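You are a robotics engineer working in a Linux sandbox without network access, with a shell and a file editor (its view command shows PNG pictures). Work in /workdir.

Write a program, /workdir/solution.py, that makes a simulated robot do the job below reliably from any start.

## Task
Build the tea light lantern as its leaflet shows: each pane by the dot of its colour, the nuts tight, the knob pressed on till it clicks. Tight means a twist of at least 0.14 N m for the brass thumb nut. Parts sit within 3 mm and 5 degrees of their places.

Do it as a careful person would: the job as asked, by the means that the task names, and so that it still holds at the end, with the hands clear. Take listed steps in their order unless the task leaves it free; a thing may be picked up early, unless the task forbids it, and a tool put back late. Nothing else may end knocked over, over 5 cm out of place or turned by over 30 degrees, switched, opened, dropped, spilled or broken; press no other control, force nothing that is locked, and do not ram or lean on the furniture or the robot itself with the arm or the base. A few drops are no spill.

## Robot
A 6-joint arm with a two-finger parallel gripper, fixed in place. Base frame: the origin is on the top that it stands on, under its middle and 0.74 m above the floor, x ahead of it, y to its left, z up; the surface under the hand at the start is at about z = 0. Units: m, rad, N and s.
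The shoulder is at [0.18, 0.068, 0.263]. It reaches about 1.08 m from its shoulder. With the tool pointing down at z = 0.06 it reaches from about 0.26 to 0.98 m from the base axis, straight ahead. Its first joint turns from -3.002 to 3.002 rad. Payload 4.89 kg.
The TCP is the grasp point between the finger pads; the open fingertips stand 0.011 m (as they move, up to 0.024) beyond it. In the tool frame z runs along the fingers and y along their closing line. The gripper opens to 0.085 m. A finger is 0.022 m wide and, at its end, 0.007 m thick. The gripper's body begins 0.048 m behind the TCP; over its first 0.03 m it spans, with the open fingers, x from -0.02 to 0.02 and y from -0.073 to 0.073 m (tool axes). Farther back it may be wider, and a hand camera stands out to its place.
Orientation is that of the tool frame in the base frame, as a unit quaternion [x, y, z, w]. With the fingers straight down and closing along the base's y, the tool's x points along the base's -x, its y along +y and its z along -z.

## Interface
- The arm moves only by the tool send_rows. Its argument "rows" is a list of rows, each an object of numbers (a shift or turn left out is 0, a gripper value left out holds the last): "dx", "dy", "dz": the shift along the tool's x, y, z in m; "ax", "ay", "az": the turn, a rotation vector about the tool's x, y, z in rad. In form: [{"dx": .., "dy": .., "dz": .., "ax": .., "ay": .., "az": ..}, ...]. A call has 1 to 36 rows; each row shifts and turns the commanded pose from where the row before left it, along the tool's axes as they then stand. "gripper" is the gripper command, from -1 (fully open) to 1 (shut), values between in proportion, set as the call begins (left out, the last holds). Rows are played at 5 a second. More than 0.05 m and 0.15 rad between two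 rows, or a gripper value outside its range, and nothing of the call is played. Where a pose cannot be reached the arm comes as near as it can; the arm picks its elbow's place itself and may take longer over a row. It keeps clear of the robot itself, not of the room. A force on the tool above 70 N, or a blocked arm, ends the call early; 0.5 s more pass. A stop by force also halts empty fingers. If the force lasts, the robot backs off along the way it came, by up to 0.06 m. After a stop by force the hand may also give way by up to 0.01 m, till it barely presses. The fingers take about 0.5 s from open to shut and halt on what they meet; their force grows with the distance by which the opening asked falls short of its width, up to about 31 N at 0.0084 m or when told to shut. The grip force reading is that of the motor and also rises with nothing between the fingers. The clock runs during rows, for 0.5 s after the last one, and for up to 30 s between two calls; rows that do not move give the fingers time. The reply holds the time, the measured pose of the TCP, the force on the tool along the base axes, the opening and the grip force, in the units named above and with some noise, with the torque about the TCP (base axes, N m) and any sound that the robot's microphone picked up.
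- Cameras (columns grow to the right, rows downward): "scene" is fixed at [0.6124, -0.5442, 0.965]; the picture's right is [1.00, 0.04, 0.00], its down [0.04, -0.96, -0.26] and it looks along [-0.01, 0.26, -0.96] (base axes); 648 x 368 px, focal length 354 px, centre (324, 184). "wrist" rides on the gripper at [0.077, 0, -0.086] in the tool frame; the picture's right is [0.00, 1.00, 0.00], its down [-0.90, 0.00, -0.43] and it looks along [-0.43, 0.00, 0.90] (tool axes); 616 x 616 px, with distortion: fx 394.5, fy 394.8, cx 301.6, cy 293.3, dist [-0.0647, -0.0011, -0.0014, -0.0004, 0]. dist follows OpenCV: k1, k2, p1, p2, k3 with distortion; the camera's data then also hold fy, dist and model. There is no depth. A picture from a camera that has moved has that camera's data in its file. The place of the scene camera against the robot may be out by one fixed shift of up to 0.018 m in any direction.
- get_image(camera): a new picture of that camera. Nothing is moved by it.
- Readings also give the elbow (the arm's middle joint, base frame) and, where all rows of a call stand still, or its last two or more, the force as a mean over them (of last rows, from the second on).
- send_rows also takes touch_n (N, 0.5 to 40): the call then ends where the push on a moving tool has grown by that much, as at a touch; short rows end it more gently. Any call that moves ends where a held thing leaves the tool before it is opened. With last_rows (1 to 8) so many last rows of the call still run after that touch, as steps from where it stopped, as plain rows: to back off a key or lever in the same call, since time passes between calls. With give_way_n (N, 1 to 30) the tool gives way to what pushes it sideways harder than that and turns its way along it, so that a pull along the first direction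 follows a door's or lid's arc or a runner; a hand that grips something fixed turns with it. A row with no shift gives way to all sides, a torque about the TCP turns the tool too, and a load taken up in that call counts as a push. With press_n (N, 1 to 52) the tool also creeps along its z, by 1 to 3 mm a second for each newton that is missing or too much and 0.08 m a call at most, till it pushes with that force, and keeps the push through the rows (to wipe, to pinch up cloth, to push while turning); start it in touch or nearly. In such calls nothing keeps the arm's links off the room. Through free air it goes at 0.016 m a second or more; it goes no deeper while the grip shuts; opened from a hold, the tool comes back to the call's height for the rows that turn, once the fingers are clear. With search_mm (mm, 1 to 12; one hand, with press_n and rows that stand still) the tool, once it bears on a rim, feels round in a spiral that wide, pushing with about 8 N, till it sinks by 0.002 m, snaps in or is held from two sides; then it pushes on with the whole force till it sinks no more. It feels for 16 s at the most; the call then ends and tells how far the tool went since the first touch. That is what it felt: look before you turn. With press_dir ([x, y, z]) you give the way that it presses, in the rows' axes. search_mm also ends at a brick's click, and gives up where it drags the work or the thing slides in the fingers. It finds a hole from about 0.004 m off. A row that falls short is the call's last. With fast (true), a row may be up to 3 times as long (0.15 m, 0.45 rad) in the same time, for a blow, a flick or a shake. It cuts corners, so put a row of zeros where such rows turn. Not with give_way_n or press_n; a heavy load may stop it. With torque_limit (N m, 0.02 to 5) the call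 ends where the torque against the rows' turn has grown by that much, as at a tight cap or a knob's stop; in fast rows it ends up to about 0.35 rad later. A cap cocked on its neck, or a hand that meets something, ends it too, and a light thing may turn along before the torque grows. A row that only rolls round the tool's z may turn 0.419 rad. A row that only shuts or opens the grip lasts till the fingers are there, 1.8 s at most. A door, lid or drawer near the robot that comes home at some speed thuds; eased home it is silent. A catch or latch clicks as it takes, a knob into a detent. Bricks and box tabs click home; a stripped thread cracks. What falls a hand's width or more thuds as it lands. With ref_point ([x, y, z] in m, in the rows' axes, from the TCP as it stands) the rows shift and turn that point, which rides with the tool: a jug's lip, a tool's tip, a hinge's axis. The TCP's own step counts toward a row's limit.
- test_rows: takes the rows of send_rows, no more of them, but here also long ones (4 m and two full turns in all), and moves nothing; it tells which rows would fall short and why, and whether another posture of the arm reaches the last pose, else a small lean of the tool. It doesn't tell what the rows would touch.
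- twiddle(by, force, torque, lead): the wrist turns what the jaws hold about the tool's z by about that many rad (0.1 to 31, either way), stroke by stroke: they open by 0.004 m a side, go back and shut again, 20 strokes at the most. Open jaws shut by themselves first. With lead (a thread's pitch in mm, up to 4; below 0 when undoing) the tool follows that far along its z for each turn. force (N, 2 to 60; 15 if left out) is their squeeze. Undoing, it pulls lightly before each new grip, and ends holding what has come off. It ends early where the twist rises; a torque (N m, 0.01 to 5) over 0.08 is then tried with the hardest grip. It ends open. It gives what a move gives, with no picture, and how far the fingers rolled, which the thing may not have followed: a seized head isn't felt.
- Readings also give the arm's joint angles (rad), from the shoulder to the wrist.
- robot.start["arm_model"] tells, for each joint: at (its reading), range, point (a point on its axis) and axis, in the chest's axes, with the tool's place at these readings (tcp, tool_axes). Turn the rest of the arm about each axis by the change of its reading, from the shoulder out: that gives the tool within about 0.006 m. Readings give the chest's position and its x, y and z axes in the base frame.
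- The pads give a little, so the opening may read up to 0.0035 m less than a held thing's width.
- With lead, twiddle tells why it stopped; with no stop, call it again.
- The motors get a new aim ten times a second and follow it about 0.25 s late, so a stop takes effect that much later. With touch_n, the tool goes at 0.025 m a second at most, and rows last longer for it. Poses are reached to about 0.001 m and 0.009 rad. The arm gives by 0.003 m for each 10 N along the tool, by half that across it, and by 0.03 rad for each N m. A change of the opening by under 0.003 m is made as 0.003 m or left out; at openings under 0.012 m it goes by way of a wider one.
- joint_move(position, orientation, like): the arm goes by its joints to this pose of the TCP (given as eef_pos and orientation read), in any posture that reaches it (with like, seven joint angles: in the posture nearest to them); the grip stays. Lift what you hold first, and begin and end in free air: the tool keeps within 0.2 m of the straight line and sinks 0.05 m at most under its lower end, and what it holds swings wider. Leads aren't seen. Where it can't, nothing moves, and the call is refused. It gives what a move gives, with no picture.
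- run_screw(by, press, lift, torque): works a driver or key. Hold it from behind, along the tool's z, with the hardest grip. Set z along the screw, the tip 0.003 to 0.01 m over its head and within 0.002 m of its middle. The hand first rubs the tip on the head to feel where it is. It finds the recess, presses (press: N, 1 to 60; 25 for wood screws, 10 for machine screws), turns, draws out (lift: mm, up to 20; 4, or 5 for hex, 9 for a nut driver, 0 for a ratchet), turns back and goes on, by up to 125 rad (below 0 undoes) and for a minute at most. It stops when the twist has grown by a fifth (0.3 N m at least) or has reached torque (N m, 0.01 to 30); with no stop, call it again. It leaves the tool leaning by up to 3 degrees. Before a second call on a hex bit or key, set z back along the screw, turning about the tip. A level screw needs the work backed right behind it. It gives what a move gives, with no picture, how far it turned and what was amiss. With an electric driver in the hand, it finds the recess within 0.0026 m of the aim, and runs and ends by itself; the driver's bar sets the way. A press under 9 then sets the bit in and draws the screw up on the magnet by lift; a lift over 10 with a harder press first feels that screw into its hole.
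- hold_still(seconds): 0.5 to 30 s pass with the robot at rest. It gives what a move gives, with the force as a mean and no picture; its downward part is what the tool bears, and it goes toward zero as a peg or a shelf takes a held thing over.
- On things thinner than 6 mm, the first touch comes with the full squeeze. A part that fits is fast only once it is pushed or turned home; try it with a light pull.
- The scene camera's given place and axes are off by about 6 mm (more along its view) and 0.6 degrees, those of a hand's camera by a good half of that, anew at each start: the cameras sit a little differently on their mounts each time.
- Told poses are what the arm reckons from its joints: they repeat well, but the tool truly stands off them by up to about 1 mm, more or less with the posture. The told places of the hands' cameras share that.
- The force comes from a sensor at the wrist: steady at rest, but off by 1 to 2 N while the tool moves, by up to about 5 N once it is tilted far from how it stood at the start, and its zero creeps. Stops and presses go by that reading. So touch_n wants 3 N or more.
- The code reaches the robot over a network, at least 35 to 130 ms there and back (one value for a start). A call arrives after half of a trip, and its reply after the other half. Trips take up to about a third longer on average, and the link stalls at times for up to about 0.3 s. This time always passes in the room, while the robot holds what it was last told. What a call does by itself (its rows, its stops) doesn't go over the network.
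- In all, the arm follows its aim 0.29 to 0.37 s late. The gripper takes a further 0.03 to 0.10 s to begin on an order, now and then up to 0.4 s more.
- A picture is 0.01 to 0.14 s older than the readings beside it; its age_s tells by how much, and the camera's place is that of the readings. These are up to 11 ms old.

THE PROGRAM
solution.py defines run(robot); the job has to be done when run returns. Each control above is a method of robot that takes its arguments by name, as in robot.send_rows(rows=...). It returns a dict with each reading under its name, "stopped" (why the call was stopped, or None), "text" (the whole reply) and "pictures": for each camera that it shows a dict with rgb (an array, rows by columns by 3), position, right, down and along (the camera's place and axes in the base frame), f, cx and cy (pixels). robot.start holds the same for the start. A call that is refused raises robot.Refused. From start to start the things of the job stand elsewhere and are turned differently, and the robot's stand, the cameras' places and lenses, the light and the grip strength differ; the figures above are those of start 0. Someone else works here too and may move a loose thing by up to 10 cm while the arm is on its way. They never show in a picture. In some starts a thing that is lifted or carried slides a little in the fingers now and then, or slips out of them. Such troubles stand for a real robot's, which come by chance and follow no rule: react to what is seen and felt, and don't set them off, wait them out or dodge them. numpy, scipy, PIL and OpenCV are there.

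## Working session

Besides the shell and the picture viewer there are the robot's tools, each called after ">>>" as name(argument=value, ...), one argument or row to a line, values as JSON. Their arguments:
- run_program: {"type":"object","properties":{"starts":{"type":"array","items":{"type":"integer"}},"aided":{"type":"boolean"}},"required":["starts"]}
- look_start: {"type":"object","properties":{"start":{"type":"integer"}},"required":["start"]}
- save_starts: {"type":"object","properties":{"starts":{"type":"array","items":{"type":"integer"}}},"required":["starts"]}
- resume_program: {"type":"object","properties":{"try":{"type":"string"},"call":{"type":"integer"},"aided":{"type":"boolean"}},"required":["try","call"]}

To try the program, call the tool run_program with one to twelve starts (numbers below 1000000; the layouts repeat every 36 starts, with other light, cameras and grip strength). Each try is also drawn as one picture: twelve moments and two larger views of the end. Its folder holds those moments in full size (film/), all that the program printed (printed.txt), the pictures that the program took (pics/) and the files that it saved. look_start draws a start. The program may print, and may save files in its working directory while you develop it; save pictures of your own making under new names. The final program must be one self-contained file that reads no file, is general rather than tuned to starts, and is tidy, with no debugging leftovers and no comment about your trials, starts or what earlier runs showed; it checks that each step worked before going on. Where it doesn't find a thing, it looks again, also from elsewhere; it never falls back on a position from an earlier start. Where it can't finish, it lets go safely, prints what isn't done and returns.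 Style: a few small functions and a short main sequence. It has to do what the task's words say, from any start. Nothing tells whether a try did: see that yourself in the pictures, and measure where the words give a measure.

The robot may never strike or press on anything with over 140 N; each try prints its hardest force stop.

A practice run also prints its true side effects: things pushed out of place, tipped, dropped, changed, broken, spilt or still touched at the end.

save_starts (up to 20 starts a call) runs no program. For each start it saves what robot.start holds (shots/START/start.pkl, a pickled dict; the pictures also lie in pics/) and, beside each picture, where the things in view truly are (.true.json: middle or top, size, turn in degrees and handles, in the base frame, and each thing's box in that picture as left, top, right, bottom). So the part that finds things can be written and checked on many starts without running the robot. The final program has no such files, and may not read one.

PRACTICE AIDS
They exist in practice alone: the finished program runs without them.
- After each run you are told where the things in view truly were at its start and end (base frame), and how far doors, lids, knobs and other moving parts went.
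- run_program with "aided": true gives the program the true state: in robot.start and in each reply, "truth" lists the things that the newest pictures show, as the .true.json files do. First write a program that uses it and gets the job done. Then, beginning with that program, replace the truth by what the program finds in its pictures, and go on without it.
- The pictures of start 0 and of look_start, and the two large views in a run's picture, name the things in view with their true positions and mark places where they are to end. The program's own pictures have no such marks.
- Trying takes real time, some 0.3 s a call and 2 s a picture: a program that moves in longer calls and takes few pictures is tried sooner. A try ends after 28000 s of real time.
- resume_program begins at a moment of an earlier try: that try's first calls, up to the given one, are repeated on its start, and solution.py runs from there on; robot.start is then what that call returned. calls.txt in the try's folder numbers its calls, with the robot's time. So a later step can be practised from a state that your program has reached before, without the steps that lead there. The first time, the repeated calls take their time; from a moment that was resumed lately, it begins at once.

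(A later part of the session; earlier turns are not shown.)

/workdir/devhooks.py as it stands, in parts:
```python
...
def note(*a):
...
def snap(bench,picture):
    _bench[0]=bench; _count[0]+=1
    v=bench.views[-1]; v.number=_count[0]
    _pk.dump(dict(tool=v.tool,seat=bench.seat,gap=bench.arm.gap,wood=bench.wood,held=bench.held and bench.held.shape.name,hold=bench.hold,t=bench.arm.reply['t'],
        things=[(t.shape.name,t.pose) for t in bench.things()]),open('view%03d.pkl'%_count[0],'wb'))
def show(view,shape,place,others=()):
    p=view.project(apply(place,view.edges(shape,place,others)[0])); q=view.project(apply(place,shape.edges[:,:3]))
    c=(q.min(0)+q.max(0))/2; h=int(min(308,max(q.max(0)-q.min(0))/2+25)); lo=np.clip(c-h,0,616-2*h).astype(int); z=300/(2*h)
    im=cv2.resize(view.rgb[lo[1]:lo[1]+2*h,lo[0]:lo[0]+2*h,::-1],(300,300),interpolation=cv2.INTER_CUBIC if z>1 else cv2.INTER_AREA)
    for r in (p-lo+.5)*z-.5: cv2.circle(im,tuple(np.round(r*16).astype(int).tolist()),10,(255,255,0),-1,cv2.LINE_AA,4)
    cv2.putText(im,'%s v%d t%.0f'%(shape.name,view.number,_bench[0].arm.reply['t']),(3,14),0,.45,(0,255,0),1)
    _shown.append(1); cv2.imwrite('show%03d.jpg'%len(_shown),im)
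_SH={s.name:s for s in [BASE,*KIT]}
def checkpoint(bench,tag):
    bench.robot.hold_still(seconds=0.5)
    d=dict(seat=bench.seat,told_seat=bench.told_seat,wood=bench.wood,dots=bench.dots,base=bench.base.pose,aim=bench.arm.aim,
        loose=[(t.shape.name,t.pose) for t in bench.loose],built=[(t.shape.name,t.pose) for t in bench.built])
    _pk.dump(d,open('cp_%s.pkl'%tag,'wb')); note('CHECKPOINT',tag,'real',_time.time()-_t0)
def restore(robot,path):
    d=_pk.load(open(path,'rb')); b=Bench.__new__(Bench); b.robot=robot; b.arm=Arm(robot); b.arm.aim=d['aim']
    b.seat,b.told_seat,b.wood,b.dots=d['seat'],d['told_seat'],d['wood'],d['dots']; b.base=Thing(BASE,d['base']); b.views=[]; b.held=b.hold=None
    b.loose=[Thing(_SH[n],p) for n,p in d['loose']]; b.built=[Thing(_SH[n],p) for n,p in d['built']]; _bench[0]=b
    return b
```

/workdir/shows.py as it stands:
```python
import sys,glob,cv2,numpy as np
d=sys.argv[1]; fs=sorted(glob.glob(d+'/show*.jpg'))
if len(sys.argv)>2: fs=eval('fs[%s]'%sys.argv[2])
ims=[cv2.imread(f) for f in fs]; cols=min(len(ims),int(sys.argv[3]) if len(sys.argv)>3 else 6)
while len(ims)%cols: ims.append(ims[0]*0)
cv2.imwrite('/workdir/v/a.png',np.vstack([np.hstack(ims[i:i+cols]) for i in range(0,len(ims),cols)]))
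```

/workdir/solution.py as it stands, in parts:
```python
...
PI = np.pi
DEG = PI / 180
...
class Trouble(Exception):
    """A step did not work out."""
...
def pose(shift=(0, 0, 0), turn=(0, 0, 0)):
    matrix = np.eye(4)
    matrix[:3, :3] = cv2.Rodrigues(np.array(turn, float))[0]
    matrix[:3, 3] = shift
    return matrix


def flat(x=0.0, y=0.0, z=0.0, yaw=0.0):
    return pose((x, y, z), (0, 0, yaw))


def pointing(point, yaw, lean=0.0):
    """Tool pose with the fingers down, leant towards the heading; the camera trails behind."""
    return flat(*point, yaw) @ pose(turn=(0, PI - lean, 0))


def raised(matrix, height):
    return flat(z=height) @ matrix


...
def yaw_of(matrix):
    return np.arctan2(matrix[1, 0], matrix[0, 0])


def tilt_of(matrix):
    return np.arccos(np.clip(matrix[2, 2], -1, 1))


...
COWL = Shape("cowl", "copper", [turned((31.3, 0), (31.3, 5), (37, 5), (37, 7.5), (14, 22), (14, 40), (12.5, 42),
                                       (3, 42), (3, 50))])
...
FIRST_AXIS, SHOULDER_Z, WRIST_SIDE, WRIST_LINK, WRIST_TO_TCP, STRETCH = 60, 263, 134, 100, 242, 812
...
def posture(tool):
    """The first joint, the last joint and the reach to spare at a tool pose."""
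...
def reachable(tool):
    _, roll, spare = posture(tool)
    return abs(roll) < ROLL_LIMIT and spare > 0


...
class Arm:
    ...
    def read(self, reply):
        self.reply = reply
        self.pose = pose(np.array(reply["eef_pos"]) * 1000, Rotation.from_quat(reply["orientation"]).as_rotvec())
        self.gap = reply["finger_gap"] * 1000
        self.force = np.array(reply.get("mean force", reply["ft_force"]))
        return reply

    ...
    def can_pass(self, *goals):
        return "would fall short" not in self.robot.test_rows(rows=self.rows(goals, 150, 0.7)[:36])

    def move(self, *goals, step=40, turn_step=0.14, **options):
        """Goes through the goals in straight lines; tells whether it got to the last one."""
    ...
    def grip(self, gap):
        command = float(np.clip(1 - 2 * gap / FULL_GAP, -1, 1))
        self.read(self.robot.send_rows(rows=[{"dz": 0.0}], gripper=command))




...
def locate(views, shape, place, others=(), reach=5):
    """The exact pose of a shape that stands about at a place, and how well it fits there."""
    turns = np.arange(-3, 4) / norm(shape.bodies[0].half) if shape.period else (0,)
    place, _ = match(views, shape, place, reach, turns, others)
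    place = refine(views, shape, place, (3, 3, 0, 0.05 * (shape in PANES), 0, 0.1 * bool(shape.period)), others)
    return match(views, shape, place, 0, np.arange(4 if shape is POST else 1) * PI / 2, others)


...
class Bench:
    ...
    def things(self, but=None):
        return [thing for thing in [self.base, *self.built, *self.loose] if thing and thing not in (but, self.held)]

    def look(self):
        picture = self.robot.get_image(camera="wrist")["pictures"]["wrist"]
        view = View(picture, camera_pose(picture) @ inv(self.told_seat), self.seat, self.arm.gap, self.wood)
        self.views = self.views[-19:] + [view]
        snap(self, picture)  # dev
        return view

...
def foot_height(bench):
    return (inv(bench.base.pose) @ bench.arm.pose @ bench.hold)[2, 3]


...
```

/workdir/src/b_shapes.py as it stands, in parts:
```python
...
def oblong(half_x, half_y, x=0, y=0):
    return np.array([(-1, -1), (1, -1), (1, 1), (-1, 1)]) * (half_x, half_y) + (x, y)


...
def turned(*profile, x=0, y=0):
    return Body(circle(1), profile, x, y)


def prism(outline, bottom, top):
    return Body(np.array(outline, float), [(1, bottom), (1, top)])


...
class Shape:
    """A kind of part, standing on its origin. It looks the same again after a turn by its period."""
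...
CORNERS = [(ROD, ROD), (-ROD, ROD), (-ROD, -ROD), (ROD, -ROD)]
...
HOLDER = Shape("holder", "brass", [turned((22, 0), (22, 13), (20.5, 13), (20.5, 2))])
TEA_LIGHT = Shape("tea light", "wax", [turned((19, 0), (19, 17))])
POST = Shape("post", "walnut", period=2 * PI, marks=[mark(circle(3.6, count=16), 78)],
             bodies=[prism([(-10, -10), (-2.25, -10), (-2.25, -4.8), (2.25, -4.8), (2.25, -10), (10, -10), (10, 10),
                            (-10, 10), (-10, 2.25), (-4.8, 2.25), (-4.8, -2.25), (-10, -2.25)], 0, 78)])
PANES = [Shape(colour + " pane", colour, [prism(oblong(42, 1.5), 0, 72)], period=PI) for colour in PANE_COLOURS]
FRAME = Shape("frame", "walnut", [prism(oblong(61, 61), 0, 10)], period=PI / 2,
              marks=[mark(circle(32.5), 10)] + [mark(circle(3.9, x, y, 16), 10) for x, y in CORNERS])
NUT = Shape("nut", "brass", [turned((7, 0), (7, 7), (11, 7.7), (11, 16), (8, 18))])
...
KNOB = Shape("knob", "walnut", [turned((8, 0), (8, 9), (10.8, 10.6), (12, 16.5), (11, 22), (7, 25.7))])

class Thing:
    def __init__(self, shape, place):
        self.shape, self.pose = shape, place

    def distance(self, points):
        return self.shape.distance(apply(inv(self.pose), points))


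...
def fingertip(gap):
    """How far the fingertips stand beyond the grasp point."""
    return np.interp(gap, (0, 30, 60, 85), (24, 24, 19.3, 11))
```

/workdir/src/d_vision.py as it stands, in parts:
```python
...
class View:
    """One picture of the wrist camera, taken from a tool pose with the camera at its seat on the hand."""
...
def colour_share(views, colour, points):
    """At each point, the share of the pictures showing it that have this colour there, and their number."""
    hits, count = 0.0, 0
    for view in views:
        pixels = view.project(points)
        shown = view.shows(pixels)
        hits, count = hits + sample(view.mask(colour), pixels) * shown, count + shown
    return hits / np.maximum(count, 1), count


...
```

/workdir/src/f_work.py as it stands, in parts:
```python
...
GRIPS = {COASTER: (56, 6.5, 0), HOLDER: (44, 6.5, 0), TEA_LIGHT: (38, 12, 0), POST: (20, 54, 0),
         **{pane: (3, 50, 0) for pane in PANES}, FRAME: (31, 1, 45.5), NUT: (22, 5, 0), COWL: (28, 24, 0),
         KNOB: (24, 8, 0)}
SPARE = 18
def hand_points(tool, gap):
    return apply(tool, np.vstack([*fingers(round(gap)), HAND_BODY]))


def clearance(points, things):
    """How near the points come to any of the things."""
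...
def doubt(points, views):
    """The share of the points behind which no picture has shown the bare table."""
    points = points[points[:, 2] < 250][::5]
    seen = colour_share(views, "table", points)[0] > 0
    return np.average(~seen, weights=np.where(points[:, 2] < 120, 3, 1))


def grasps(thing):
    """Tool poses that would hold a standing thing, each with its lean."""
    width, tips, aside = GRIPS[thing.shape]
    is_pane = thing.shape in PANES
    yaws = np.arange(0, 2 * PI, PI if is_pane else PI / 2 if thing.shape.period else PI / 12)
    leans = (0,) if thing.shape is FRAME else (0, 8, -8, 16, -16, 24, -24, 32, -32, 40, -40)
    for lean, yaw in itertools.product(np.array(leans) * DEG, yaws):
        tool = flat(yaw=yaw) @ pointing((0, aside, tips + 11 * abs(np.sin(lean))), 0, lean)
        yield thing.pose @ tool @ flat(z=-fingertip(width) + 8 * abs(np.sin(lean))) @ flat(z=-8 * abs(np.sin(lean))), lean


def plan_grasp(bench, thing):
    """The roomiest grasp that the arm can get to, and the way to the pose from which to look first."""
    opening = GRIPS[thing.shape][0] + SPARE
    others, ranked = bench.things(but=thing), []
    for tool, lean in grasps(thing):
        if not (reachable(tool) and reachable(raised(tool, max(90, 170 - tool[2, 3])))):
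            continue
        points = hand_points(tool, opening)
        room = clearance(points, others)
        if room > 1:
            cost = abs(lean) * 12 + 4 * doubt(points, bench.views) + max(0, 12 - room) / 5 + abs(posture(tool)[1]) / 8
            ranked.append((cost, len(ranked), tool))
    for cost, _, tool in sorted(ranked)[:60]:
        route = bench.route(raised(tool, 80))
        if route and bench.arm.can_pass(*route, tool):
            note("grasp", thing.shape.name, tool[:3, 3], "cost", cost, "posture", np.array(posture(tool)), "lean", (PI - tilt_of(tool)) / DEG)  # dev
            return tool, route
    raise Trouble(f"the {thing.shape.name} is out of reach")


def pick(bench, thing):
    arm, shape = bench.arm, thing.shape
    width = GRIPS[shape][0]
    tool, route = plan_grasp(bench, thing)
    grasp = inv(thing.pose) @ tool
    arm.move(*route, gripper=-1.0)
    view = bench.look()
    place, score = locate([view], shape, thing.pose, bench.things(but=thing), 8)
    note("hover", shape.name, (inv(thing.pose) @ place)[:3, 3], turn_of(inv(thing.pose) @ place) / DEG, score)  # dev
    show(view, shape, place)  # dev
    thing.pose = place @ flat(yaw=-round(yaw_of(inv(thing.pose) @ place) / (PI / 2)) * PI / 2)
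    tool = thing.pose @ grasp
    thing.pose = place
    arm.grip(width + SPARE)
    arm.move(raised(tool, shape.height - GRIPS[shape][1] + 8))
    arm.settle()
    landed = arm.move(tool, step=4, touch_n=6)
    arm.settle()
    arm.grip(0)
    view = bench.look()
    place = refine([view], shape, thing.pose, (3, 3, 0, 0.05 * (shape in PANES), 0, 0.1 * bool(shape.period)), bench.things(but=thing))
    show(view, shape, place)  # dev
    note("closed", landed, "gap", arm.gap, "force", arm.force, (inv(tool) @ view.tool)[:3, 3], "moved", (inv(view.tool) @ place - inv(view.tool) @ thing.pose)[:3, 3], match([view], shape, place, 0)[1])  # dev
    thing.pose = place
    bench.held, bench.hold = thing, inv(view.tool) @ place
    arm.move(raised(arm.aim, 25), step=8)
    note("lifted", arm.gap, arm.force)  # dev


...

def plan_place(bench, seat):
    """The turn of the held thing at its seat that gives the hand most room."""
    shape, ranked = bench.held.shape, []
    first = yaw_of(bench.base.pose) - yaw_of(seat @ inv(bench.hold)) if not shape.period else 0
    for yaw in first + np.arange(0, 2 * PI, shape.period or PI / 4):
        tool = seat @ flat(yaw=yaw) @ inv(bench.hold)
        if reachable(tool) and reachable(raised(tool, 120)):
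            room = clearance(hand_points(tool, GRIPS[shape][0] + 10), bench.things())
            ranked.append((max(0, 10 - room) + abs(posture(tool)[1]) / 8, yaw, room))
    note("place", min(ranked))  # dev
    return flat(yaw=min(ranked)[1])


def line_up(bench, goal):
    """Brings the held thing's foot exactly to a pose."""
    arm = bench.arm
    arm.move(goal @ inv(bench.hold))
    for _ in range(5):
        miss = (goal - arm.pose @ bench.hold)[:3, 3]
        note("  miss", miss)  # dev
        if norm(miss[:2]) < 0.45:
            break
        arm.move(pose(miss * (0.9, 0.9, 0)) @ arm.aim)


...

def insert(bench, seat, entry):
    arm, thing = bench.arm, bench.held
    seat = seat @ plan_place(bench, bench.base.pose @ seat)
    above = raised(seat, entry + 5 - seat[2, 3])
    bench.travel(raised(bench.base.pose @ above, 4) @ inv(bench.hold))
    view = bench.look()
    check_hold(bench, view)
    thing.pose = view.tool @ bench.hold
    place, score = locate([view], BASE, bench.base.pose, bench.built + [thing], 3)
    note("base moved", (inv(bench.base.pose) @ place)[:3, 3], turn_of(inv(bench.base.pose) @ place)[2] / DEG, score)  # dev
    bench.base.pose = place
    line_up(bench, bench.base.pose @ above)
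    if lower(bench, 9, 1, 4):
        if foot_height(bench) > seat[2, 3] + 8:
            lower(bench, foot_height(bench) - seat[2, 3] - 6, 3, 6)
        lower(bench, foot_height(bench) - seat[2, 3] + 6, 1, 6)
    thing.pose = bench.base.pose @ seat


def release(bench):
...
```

View /workdir/v/a.png

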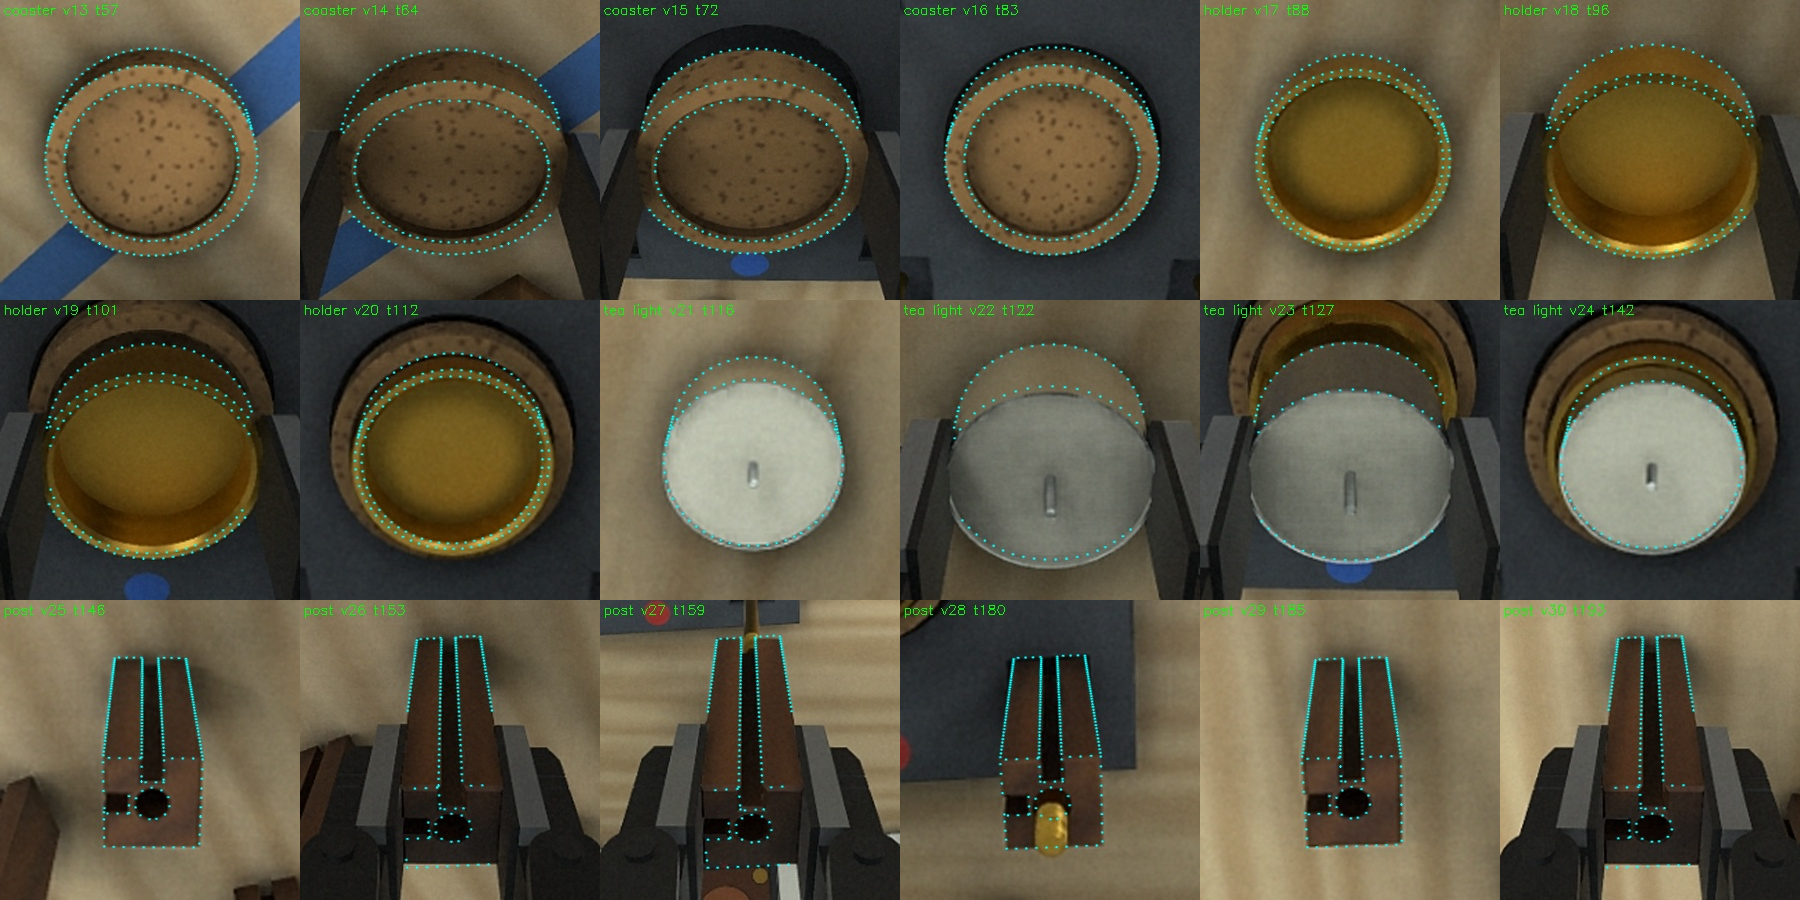

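```bash
cd /workdir && python - <<'EOF'
s=open('src/f_work.py').read()
a=s.index('def grasps'); b=s.index('def pick')
s=s[:a]+'''def grasps(thing):
    """Tool poses that would hold a standing thing, each with its lean."""
    width, tips, aside = GRIPS[thing.shape]
    yaws = np.arange(0, 2 * PI, PI if thing.shape in PANES else PI / 2 if thing.shape.period else PI / 12)
    leans = (0,) if thing.shape is FRAME else (0, *range(-42, 43, 6))
    for lean, yaw in itertools.product(np.unique(leans) * DEG, yaws):
        behind = -np.clip(lean * 25, -14, 14) if thing.shape in PANES else 0
        tool = flat(yaw=yaw) @ pointing((behind, aside, tips + 11 * abs(np.sin(lean))), 0, lean)
        yield thing.pose @ tool @ flat(z=-fingertip(width)), lean


def strain(tool):
    """Grows as a pose nears the end of the arm's range or the robot's own body."""
    first, roll, spare = posture(tool)
    wrist = norm((tool[:2, 3] - WRIST_TO_TCP * tool[:2, 2]) - (FIRST_AXIS, 0))
    return abs(roll) / 8 + max(0, 295 - wrist) / 4 + max(0, -1.88 - first) * 40 + max(0, 10 - spare) / 5


def placings(bench, shape, hold, seats):
    """The seats, in their turns, at which a thing held like this can be set in; the best comes first."""
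    found = []
    for seat in seats:
        seat = bench.base.pose @ seat
        first = 0 if shape.period else yaw_of(bench.base.pose) - yaw_of(seat @ inv(hold))
        for yaw in first + np.arange(0, 2 * PI, shape.period or PI / 2):
            tool = seat @ flat(yaw=yaw) @ inv(hold)
            if not (reachable(tool) and reachable(raised(tool, 120))):
                continue
            if shape in (NUT, KNOB) and tilt_of(tool) < PI - 2 * DEG:
                continue
            lifts = (0, 5, 10, 15, 20, 25) if shape in PANES else (0,)
            for lift in lifts:
                room = clearance(hand_points(raised(tool, lift), GRIPS[shape][0] + 8), bench.things())
                if room > 1.2:
                    cost = max(0, 5 - room) + strain(tool) + lift / 5
                    found.append((cost, len(found), inv(bench.base.pose) @ seat @ flat(yaw=yaw), lift))
                    break
    return [(seat, lift) for _, _, seat, lift in sorted(found)]


def plan_grasp(bench, thing, seats):
    """The best grasp that the arm can get to, and the way to the pose from which to look first."""
    opening = GRIPS[thing.shape][0] + SPARE
    others, ranked = bench.things(but=thing), []
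    for tool, lean in grasps(thing):
        if reachable(tool) and reachable(raised(tool, max(90, 170 - tool[2, 3]))):
            points = hand_points(tool, opening)
            room = clearance(points, others)
            if room > 1:
                cost = abs(lean) * 12 + 4 * doubt(points, bench.views) + max(0, 12 - room) / 5 + strain(tool)
                ranked.append((cost, len(ranked), tool))
    ranked = [(cost + 6 * (not placings(bench, thing.shape, inv(tool) @ thing.pose, seats)), index, tool)
              for cost, index, tool in sorted(ranked)[:40]]
    for cost, _, tool in sorted(ranked):
        route = bench.arm.can_pass_over(tool) and bench.route(raised(tool, 80))
        if route and bench.arm.can_pass(*route, tool):
            note("grasp", thing.shape.name, tool[:3, 3], "cost", cost, "posture", np.array(posture(tool)), "lean", (PI - tilt_of(tool)) / DEG)  # dev
            return tool, route
    raise Trouble(f"the {thing.shape.name} is out of reach")


'''.replace('bench.arm.can_pass_over(tool) and ','')+s[b:]
s=s.replace('def pick(bench, thing):','def pick(bench, thing, seats):').replace('plan_grasp(bench, thing)\n','plan_grasp(bench, thing, seats)\n')
s=s.replace('''    arm.move(*route, gripper=-1.0)
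    view = bench.look()
    place, score = locate([view], shape, thing.pose, bench.things(but=thing), 8)
''','''    arm.move(*route, gripper=-1.0)
    views = []
    for aside in (45, -45) if shape in PANES else (0,):
        if aside:
            arm.move(route[-1] @ flat(y=aside, z=-15))
        views.append(bench.look())
    view = views[-1]
    others = bench.things(but=thing) + [Thing(RACK, flat(*thing.pose[:2, 3], 0, yaw_of(thing.pose)))] * (shape in PANES)
    place, score = locate(views, shape, thing.pose, others, 8)
    if shape in PANES: show(views[0], shape, place)  # dev
''')
s=s.replace('''    arm.grip(width + SPARE)
''','''    arm.grip(width + SPARE)
    arm.move(raised(tool, 80))
''')
s=s.replace("0.1 * bool(shape.period)), bench.things(but=thing))\n    show(view, shape, place)  # dev\n    note(\"closed\"","0.1 * bool(shape.period)), others)\n    show(view, shape, place)  # dev\n    note(\"closed\"")
a=s.index('def plan_place'); b=s.index('def line_up')
s=s[:a]+s[b:]
s=s.replace('''        if norm(miss[:2]) < 0.45:
            break
        arm.move(pose(miss * (0.9, 0.9, 0)) @ arm.aim)''','''        if abs(miss[:2]).max() < 0.58:
            break
        arm.move(pose(np.round(miss) * (1, 1, 0)) @ arm.aim)''')
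s=s.replace('''def insert(bench, seat, entry):''','''def insert(bench, seats, entry):''').replace('''    seat = seat @ plan_place(bench, bench.base.pose @ seat)
''','''    seat, lift = placings(bench, thing.shape, bench.hold, seats)[0]
    note("seat", seat[:3, 3], "lift", lift)  # dev
''')
s=s.replace('''    thing.pose = bench.base.pose @ seat
''','''    thing.pose = bench.base.pose @ seat
    return seat
''')
open('src/f_work.py','w').write(s)
s=open('src/b_shapes.py').read()
s=s.replace('''

class Thing''','''RACK = Shape("rack", "cork", [prism(oblong(55, 18), 0, 20)])


class Thing''').replace('turned((19, 0), (19, 17))','turned((19, 0), (19, 18))')
open('src/b_shapes.py','w').write(s)
EOF
cat > t1.py <<'EOF'

def run(robot):
    bench=restore(robot,'/workdir/runs/012_start0/cp_3.pkl')
    for k in range(1,4):
        seats=[flat(*CORNERS[k],17,k*PI/2)]
        pick(bench,[t for t in bench.loose if t.shape is POST][0],seats); insert(bench,seats,112); release(bench)
    checkpoint(bench,'posts')
    for shape in PANES:
        seats=[flat(yaw=bench.dots[shape.colour]*PI/2)@flat(48,0,20,PI/2)]
        pick(bench,[t for t in bench.loose if t.shape is shape][0],seats); insert(bench,seats,95); release(bench)
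    checkpoint(bench,'panes')
EOF
cat src/*.py devhooks.py t1.py > solution.py; python -c "import solution"; grep hold_still runs/012_start0/calls.txt
```

```text
37 48.5 s hold_still
115 84.4 s hold_still
140 112.8 s hold_still
167 143.1 s hold_still
195 181.0 s hold_still
```

>>> resume_program(
  try="012_start0",
  call=195,
)

```text
start 0: the program crashed; ended at 181 s after 0 calls; force stops 0; side effects: none; picture: runs/013_start0/film.png
truly, at the start (base frame, m): slate lantern base middle [0.609, -0.309, 0.056], turned 137.0 degrees; cork coaster middle [0.335, -0.056, 0.007], turned 75.0 degrees; tea light holder middle [0.534, -0.153, 0.007], turned 152.0 degrees; white tea light middle [0.633, -0.145, 0.014], turned -136.0 degrees; grooved post middle [0.375, -0.122, 0.039], turned 179.0 degrees; grooved post middle [0.37, -0.192, 0.039], turned -74.0 degrees; grooved post middle [0.342, -0.241, 0.039], turned -51.0 degrees; grooved post middle [0.427, -0.25, 0.039], turned -60.0 degrees; red pane middle [0.805, -0.458, 0.042], turned -35.0 degrees; yellow pane middle [0.758, -0.527, 0.042], turned -35.0 degrees; green pane middle [0.828, -0.425, 0.042], turned -35.0 degrees; blue pane middle [0.781, -0.494, 0.042], turned -35.0 degrees; top frame middle [0.504, -0.021, 0.017], turned -54.0 degrees; copper vent cowl middle [0.415, -0.372, 0.025], turned -25.0 degrees; brass thumb nut middle [0.539, -0.484, 0.009], turned 177.0 degrees; brass thumb nut middle [0.58, -0.45, 0.009], turned -155.0 degrees
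truly, at the end (base frame, m): slate lantern base middle [0.609, -0.309, 0.056], turned 137.0 degrees; cork coaster middle [0.61, -0.31, 0.023], turned -58.0 degrees; tea light holder middle [0.609, -0.309, 0.032], turned 139.0 degrees; white tea light middle [0.609, -0.309, 0.042], turned -149.0 degrees; grooved post middle [0.607, -0.241, 0.056], turned 46.0 degrees; grooved post middle [0.342, -0.241, 0.039], turned -51.0 degrees; grooved post middle [0.427, -0.25, 0.039], turned -60.0 degrees; red pane middle [0.805, -0.458, 0.042], turned -35.0 degrees; yellow pane middle [0.758, -0.527, 0.042], turned -35.0 degrees; green pane middle [0.828, -0.425, 0.042], turned -35.0 degrees; blue pane middle [0.781, -0.494, 0.042], turned -35.0 degrees; top frame middle [0.504, -0.021, 0.017], turned -54.0 degrees; copper vent cowl middle [0.415, -0.372, 0.025], turned -25.0 degrees; brass thumb nut middle [0.539, -0.484, 0.009], turned 177.0 degrees; brass thumb nut middle [0.58, -0.45, 0.009], turned -155.0 degrees; brass thumb nut middle [0.657, -0.447, 0.009], turned -71.0 degrees
Traceback (most recent call last):
  File "solution.py", line 941, in run
    pick(bench,[t for t in bench.loose if t.shape is POST][0],seats); insert(bench,seats,112); release(bench)
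    ~~~~^^^^^^^^^^^^^^^^^^^^^^^^^^^^^^^^^^^^^^^^^^^^^^^^^^^^^^^^^^^^
  File "solution.py", line 801, in pick
    tool, route = plan_grasp(bench, thing, seats)
                  ~~~~~~~~~~^^^^^^^^^^^^^^^^^^^^^
  File "solution.py", line 786, in plan_grasp
    cost = abs(lean) * 12 + 4 * doubt(points, bench.views) + max(0, 12 - room) / 5 + strain(tool)
                                ~~~~~^^^^^^^^^^^^^^^^^^^^^
  File "solution.py", line 734, in doubt
    return np.average(~seen, weights=np.where(points[:, 2] < 120, 3, 1))
           ~~~~~~~~~~^^^^^^^^^^^^^^^^^^^^^^^^^^^^^^^^^^^^^^^^^^^^^^^^^^^
TypeError: Axis must be specified when shapes of a and weights differ.
```

```bash
cd /workdir && python - <<'EOF'
s=open('src/d_vision.py').read()
s=s.replace("    hits, count = 0.0, 0\n","    hits = count = np.zeros(points.shape[:-1], np.float32)\n")
open('src/d_vision.py','w').write(s)
s=open('devhooks.py').read()
s=s.replace("_bench[0]=b\n","_bench[0]=b\n    import os; b.views=load_views(os.path.dirname(path))[:12] if os.path.exists(os.path.dirname(path)+'/cp_survey.pkl') else []\n")
s+='''def load_views(d,which=None):
    import glob,json
    fs=[f for f in sorted(glob.glob(d+'/pics/*_wrist.png'),key=lambda f:int(f.split('/')[-1].split('_')[0]))]; ps=sorted(glob.glob(d+'/view*.pkl')); fs=fs[len(fs)-len(ps):]; out=[]
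    last=_pk.load(open(ps[-1],'rb'))
    for k,(f,p) in enumerate(zip(fs,ps),1):
        if which is not None and k not in which: continue
        P=json.load(open(f[:-4]+'.json')); P['rgb']=cv2.imread(f)[:,:,::-1].copy(); m=_pk.load(open(p,'rb'))
        v=View(P,m['tool'],last['seat'],m['gap'],last['wood']); v.number=k; v.meta=m; v.things=[Thing(_SH[n],q) for n,q in m['things']]; out.append(v)
    return out
'''
open('devhooks.py','w').write(s)
EOF
cat src/*.py devhooks.py t1.py > solution.py; python -c "import solution; print(len(solution.load_views('runs/012_start0')))"
```

```text
30
```

>>> resume_program(
  try="012_start0",
  call=195,
)

```text
start 0: the program ran to its end; ended at 428 s after 179 calls; force stops 0; side effects: none; picture: runs/014_start0/film.png
truly, at the start (base frame, m): slate lantern base middle [0.609, -0.309, 0.056], turned 137.0 degrees; cork coaster middle [0.335, -0.056, 0.007], turned 75.0 degrees; tea light holder middle [0.534, -0.153, 0.007], turned 152.0 degrees; white tea light middle [0.633, -0.145, 0.014], turned -136.0 degrees; grooved post middle [0.375, -0.122, 0.039], turned 179.0 degrees; grooved post middle [0.37, -0.192, 0.039], turned -74.0 degrees; grooved post middle [0.342, -0.241, 0.039], turned -51.0 degrees; grooved post middle [0.427, -0.25, 0.039], turned -60.0 degrees; red pane middle [0.805, -0.458, 0.042], turned -35.0 degrees; yellow pane middle [0.758, -0.527, 0.042], turned -35.0 degrees; green pane middle [0.828, -0.425, 0.042], turned -35.0 degrees; blue pane middle [0.781, -0.494, 0.042], turned -35.0 degrees; top frame middle [0.504, -0.021, 0.017], turned -54.0 degrees; copper vent cowl middle [0.415, -0.372, 0.025], turned -25.0 degrees; brass thumb nut middle [0.539, -0.484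, 0.009], turned 177.0 degrees; brass thumb nut middle [0.58, -0.45, 0.009], turned -155.0 degrees
truly, at the end (base frame, m): slate lantern base middle [0.609, -0.309, 0.056], turned 137.0 degrees; cork coaster middle [0.61, -0.31, 0.023], turned -58.0 degrees; tea light holder middle [0.609, -0.309, 0.032], turned 139.0 degrees; white tea light middle [0.609, -0.309, 0.042], turned -149.0 degrees; grooved post middle [0.611, -0.377, 0.056], turned -132.0 degrees; grooved post middle [0.608, -0.241, 0.056], turned 48.0 degrees; grooved post middle [0.542, -0.311, 0.056], turned 136.0 degrees; grooved post middle [0.677, -0.307, 0.056], turned -43.0 degrees; red pane middle [0.642, -0.274, 0.057], turned -44.0 degrees; yellow pane middle [0.575, -0.276, 0.057], turned 46.0 degrees; green pane middle [0.576, -0.344, 0.057], turned -44.0 degrees; blue pane middle [0.645, -0.342, 0.057], turned 46.0 degrees; top frame middle [0.504, -0.021, 0.017], turned -54.0 degrees; copper vent cowl middle [0.415, -0.372, 0.025], turned -25.0 degrees; brass thumb nut middle [0.539, -0.484, 0.009], turned 177.0 degrees; brass thumb nut middle [0.58, -0.45, 0.009], turned -155.0 degrees
```

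```bash
cd /workdir && sed 's/stopped in row \([0-9]*\): the force on the tool changed by as much.*got/touch \1/' runs/014_start0/log.txt | grep -v miss | cut -c1-170; python shows.py runs/014_start0 12: 5
```

```text
 181 grasp post [341.1 -240.2 78.0] cost 0.18 posture [-1.08 1.44 560.8] lean 0.00
 189 hover post [0.39 0.63 0.00] [0.00 0.00 2.83] 0.54
 198 closed True gap 19.90 force [-0.05 -0.89 0.37] [-0.31 -0.48 0.55] moved [0.25 -0.24 -0.00] 0.45
 199 lifted 19.90 [0.40 -0.30 -0.70]
 199 seat [-48.0 48.0 17.0] lift 0
 206 hold [-0.27 0.34 -0.09] [0.17 0.26 0.44] 0.44 gap 19.90
 206 base moved [-0.06 -0.04 0.00] -0.03 0.63
 209   lower 9 True foot [-48.1 48.2 107.3] [-0.30 -1.10 -0.10] None ()
 216   lower 84.30 True foot [-48.5 48.1 24.1] [0.10 -0.90 -0.10] None ()
 219   lower 13.10 False foot [-48.5 47.6 17.4] [-0.30 -0.90 0.70] touch 12 ()
 223 left [-0.32 0.06 -0.54] [0.00 0.00 -0.68] 0.51
 223 grasp post [374.5 -121.5 78.0] cost 0.11 posture [-0.78 -0.77 595.0] lean 0.00
 226 hover post [0.15 0.06 0.00] [0.00 0.00 -0.16] 0.53
 234 closed True gap 19.90 force [-0.02 -0.59 0.74] [0.39 -0.29 -0.03] moved [0.39 0.05 -0.00] 0.52
 236 lifted 19.90 [-0.10 -0.90 -0.60]
 236 seat [-48.0 -48.0 17.0] lift 0
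 239 hold [-0.39 0.38 0.10] [-0.27 -0.73 0.39] 0.47 gap 19.90
 239 base moved [-0.08 0.11 0.00] 0.11 0.50
 244   lower 9 True foot [-48.2 -48.3 109.2] [0.60 -1.20 0.20] None ()
 251   lower 86.20 True foot [-48.6 -48.4 21.7] [0.30 -1.00 0.50] None ()
 253   lower 10.70 False foot [-48.9 -48.2 17.2] [-0.20 -0.60 1.20] touch 9 ()
 257 left [0.43 0.28 0.04] [0.00 0.00 1.87] 0.48
 257 grasp post [426.8 -250.3 78.0] cost 0.02 posture [-0.91 0.14 483.6] lean 0.00
 261 hover post [-0.72 0.20 0.00] [0.00 0.00 -0.35] 0.58
 271 closed True gap 19.90 force [0.30 -0.46 0.77] [-0.03 -0.30 -0.03] moved [-0.44 0.19 0.00] 0.53
 273 lifted 19.90 [0.20 -0.60 -0.40]
 273 seat [48.0 -48.0 17.0] lift 0
 276 hold [-0.70 0.92 -0.24] [0.42 1.47 0.31] 0.54 gap 19.90
 276 base moved [0.04 -0.36 0.00] -0.02 0.64
 280   lower 9 True foot [47.8 -48.0 109.4] [0.10 -0.20 0.50] None ()
 286   lower 86.40 True foot [48.0 -48.0 22.2] [0.20 -0.50 0.10] None ()
 289   lower 11.20 False foot [48.2 -47.9 17.4] [-0.10 -0.10 1.30] touch 10 ()
 293 left [0.20 -0.51 -1.18] [0.00 0.00 -2.24] 0.58
 293 CHECKPOINT posts real 104.06
 293 grasp red pane [804.8 -456.7 80.0] cost 3.35 posture [-0.71 -0.10 46.7] lean 1.19
 299 hover red pane [-0.82 3.95 -0.02] [3.65 0.00 0.27] 0.57
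 306 closed True gap 2.70 force [-0.02 -0.69 0.39] [-0.15 -0.19 -0.08] moved [2.56 0.26 0.01] 0.36
 308 lifted 2.70 [0.30 -0.40 -0.30]
 308 seat [48.0 0.00 20.0] lift 0
 311 hold [-1.71 0.39 0.01] [0.11 0.18 -1.66] 0.55 gap 2.70
 311 base moved [0.06 0.06 0.00] -0.05 0.59
 314   lower 9 False foot [48.2 -0.17 97.9] [0.30 -0.50 -0.30] touch 6 ()
 318 left [-0.00 0.29 -1.34] [0.00 0.00 0.62] 0.47
 318 grasp yellow pane [756.2 -528.0 79.9] cost 2.55 posture [-0.82 -0.21 45.5] lean 3.24
 324 hover yellow pane [-0.33 -0.25 0.03] [-0.92 -0.00 -0.15] 0.57
 334 closed True gap 2.70 force [0.09 -0.70 0.60] [-0.46 -0.35 0.33] moved [0.51 0.29 0.00] 0.55
 335 lifted 2.70 [-0.30 -0.70 -0.40]
 335 seat [0.00 48.0 20.0] lift 0
 339 hold [-0.09 -1.43 -0.09] [-0.01 -0.14 0.39] 0.60 gap 2.70
 339 base moved [-0.09 -0.26 0.00] -0.02 0.58
 344   lower 9 True foot [-0.06 47.9 92.1] [0.00 -0.60 0.60] None ()
 349   lower 66.10 True foot [-0.14 47.7 25.5] [-0.10 -0.90 0.20] None ()
 351   lower 11.50 False foot [-0.11 47.6 21.1] [0.00 -0.30 0.80] touch 9 ()
 355 left [0.34 0.52 6.66] [0.00 0.00 -0.16] 0.57
 355 grasp green pane [829.6 -423.2 80.0] cost 1.37 posture [-0.65 -0.02 41.3] lean 0.72
 362 hover green pane [0.36 2.86 -0.00] [2.39 0.05 1.59] 0.65
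 370 closed True gap 2.70 force [-0.34 -0.96 0.68] [-0.26 -0.48 -0.28] moved [0.69 0.03 0.00] 0.51
 372 lifted 2.70 [-0.20 -0.50 -0.10]
 372 seat [-48.0 0.00 20.0] lift 0
 375 hold [-0.48 -0.70 -0.12] [-0.08 -0.04 0.26] 0.58 gap 2.70
 375 base moved [0.08 0.45 0.00] 0.03 0.59
 378   lower 9 True foot [-48.1 -0.55 92.1] [-0.10 -0.90 0.10] None ()
 384   lower 66.10 True foot [-48.7 0.54 25.6] [-0.10 -0.70 0.20] None ()
 386   lower 11.60 False foot [-48.4 0.19 21.5] [0.30 -0.80 1.00] touch 8 ()
 390 left [0.01 0.26 -2.02] [0.00 0.00 -1.22] 0.48
 390 grasp blue pane [777.1 -494.2 80.0] cost 2.26 posture [-0.75 -0.15 49.2] lean 1.06
 396 hover blue pane [-2.37 -2.06 0.00] [-1.61 0.00 -0.19] 0.55
 405 closed True gap 2.70 force [-0.12 -0.39 0.85] [0.67 -0.00 0.45] moved [1.31 0.67 0.01] 0.46
 407 lifted 2.70 [0.10 -0.80 -0.50]
 407 seat [-0.00 -48.0 20.0] lift 0
 411 hold [-0.98 -1.77 0.09] [-0.02 0.25 0.85] 0.58 gap 2.70
 411 base moved [-0.07 -0.42 0.00] -0.02 0.50
 415   lower 9 True foot [-0.28 -47.5 91.0] [-0.30 -0.40 0.20] None ()
 420   lower 65.00 True foot [-0.36 -48.0 25.5] [-0.20 -0.80 0.30] None ()
 423   lower 11.50 False foot [-0.77 -48.3 21.1] [-0.30 -0.80 1.60] touch 9 ()
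 426 left [-0.00 0.46 2.25] [0.00 0.00 -0.32] 0.57
 426 CHECKPOINT panes real 238.48
```

View /workdir/v/a.png

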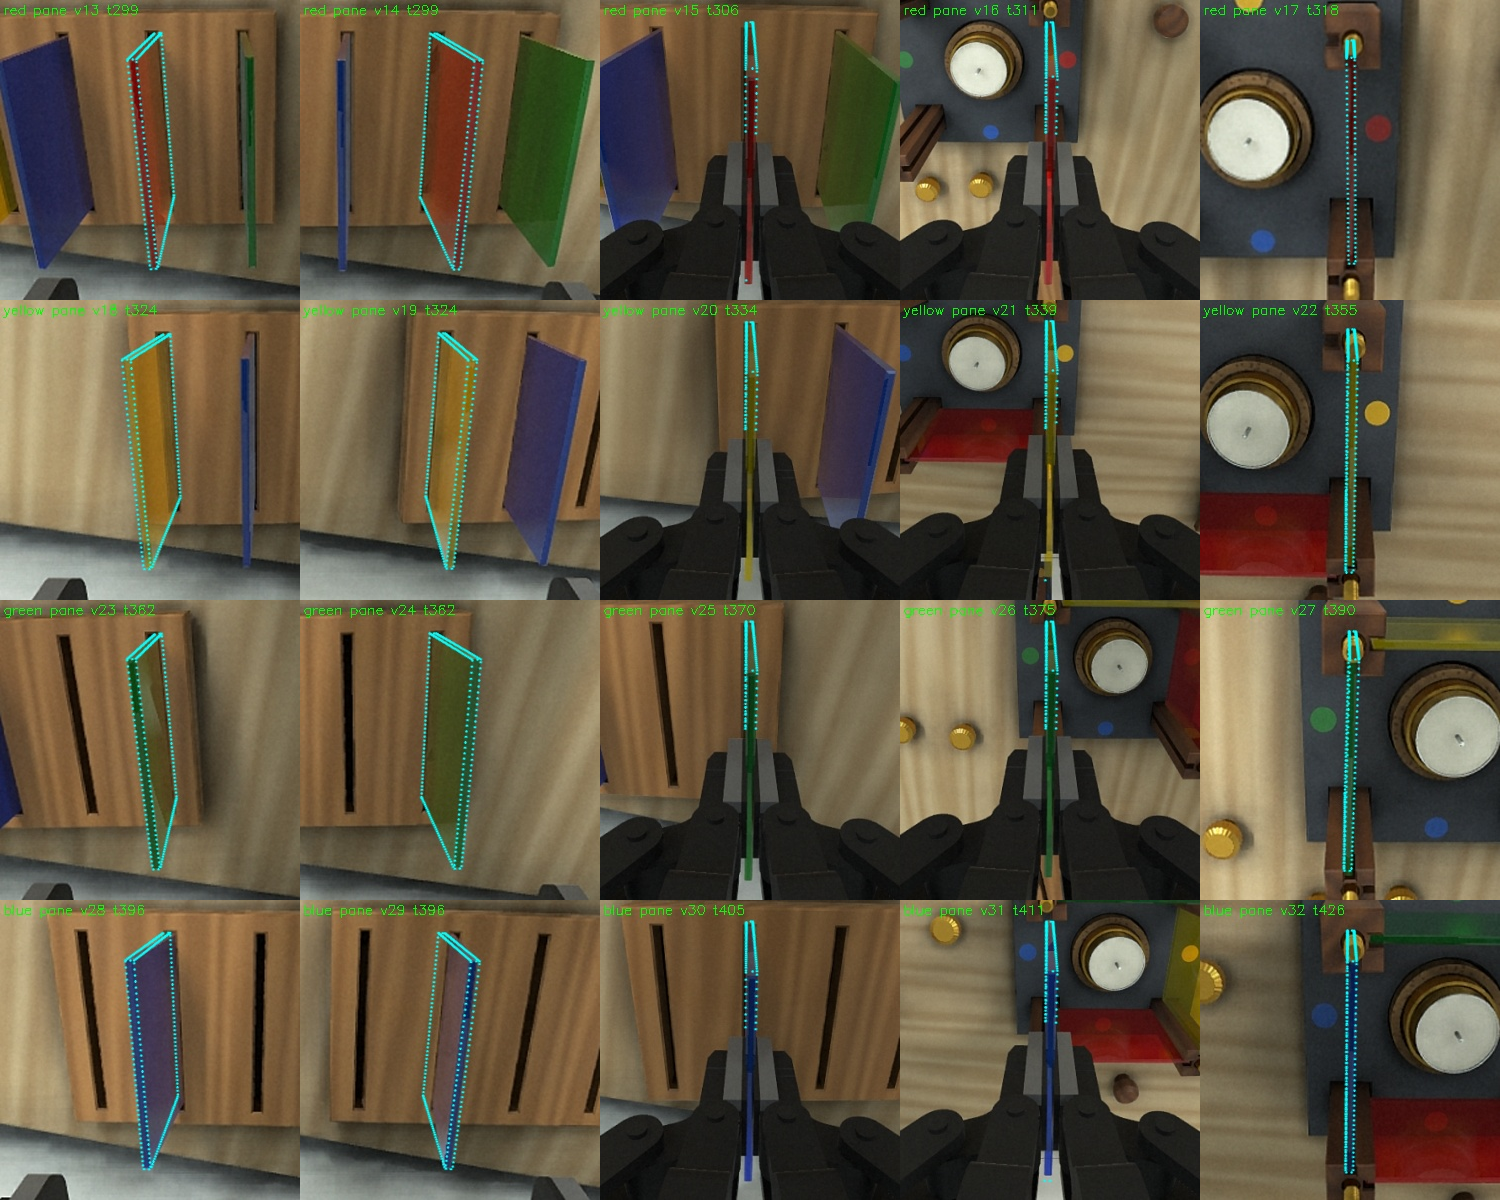

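```bash
cd /workdir && cat > t1.py <<'EOF'

def txt(r): return ' | '.join(l for l in r['text'].split('\n') if not l.startswith(('chest','elbow','orientation','joint','joints')))
def run(robot):
    bench=restore(robot,'/workdir/runs/014_start0/cp_panes.pkl'); bench.views=load_views('/workdir/runs/012_start0',range(2,13)); arm=bench.arm
    def do(shape,seat,entry):
        pick(bench,[t for t in bench.loose if t.shape is shape][0],[seat]); insert(bench,[seat],entry)
    do(FRAME,flat(z=95),112); release(bench)
    checkpoint(bench,'frame')
    for k,lead in enumerate((1.0,1.5)):
        do(NUT,flat(*CORNERS[k],105),112)
        for n in range(3):
            r=arm.read(robot.twiddle(by=20,force=15,torque=0.2,lead=lead)); arm.aim=arm.pose; note(txt(r),'foot',foot_height(bench)); show(bench.look(),NUT,arm.pose@bench.hold)
            if 'twist' in r['text'] and 'rose' in r['text']: break
        release(bench)
    checkpoint(bench,'nuts')
    do(COWL,flat(z=100),105); release(bench)
    checkpoint(bench,'cowl')
    do(KNOB,flat(z=142),150)
    for f in (10,20,30,45):
        r=arm.read(robot.send_rows(rows=[{}]*6,press_n=f)); arm.aim=arm.pose; note(f,txt(r),'foot',foot_height(bench))
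    show(bench.look(),KNOB,arm.pose@bench.hold)
    release(bench)
EOF
cat src/*.py devhooks.py t1.py > solution.py; python -c "import solution"; grep hold_still runs/014_start0/calls.txt
```

```text
37 48.5 s hold_still
115 84.4 s hold_still
140 112.8 s hold_still
167 143.1 s hold_still
195 181.0 s hold_still
268 294.1 s hold_still
374 427.7 s hold_still
```

>>> resume_program(
  try="014_start0",
  call=374,
)

```text
start 0: the program ran to its end; ended at 898 s after 134 calls; force stops 0; side effects: none; picture: runs/015_start0/film.png
truly, at the start (base frame, m): slate lantern base middle [0.609, -0.309, 0.056], turned 137.0 degrees; cork coaster middle [0.335, -0.056, 0.007], turned 75.0 degrees; tea light holder middle [0.534, -0.153, 0.007], turned 152.0 degrees; white tea light middle [0.633, -0.145, 0.014], turned -136.0 degrees; grooved post middle [0.375, -0.122, 0.039], turned 179.0 degrees; grooved post middle [0.37, -0.192, 0.039], turned -74.0 degrees; grooved post middle [0.342, -0.241, 0.039], turned -51.0 degrees; grooved post middle [0.427, -0.25, 0.039], turned -60.0 degrees; red pane middle [0.805, -0.458, 0.042], turned -35.0 degrees; yellow pane middle [0.758, -0.527, 0.042], turned -35.0 degrees; green pane middle [0.828, -0.425, 0.042], turned -35.0 degrees; blue pane middle [0.781, -0.494, 0.042], turned -35.0 degrees; top frame middle [0.504, -0.021, 0.017], turned -54.0 degrees; copper vent cowl middle [0.415, -0.372, 0.025], turned -25.0 degrees; brass thumb nut middle [0.539, -0.484, 0.009], turned 177.0 degrees; brass thumb nut middle [0.58, -0.45, 0.009], turned -155.0 degrees
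truly, at the end (base frame, m): slate lantern base middle [0.608, -0.308, 0.056], turned 136.0 degrees; grooved post middle [0.609, -0.375, 0.056], turned -132.0 degrees; grooved post middle [0.606, -0.24, 0.056], turned 48.0 degrees; grooved post middle [0.54, -0.309, 0.056], turned 136.0 degrees; top frame middle [0.608, -0.308, 0.1], turned 137.0 degrees; copper vent cowl middle [0.608, -0.307, 0.123], turned 66.0 degrees; brass thumb nut middle [0.539, -0.484, 0.009], turned 177.0 degrees; brass thumb nut middle [0.54, -0.309, 0.114], turned 130.0 degrees; brass thumb nut middle [0.606, -0.24, 0.114], turned 157.0 degrees; brass thumb nut middle [0.689, -0.405, 0.009], turned -60.0 degrees; wooden knob middle [0.608, -0.307, 0.154], turned -35.0 degrees; pane rack middle [0.791, -0.479, 0.01], turned -35.0 degrees; lantern leaflet middle [0.744, 0.011, 0.133], turned -43.0 degrees
```

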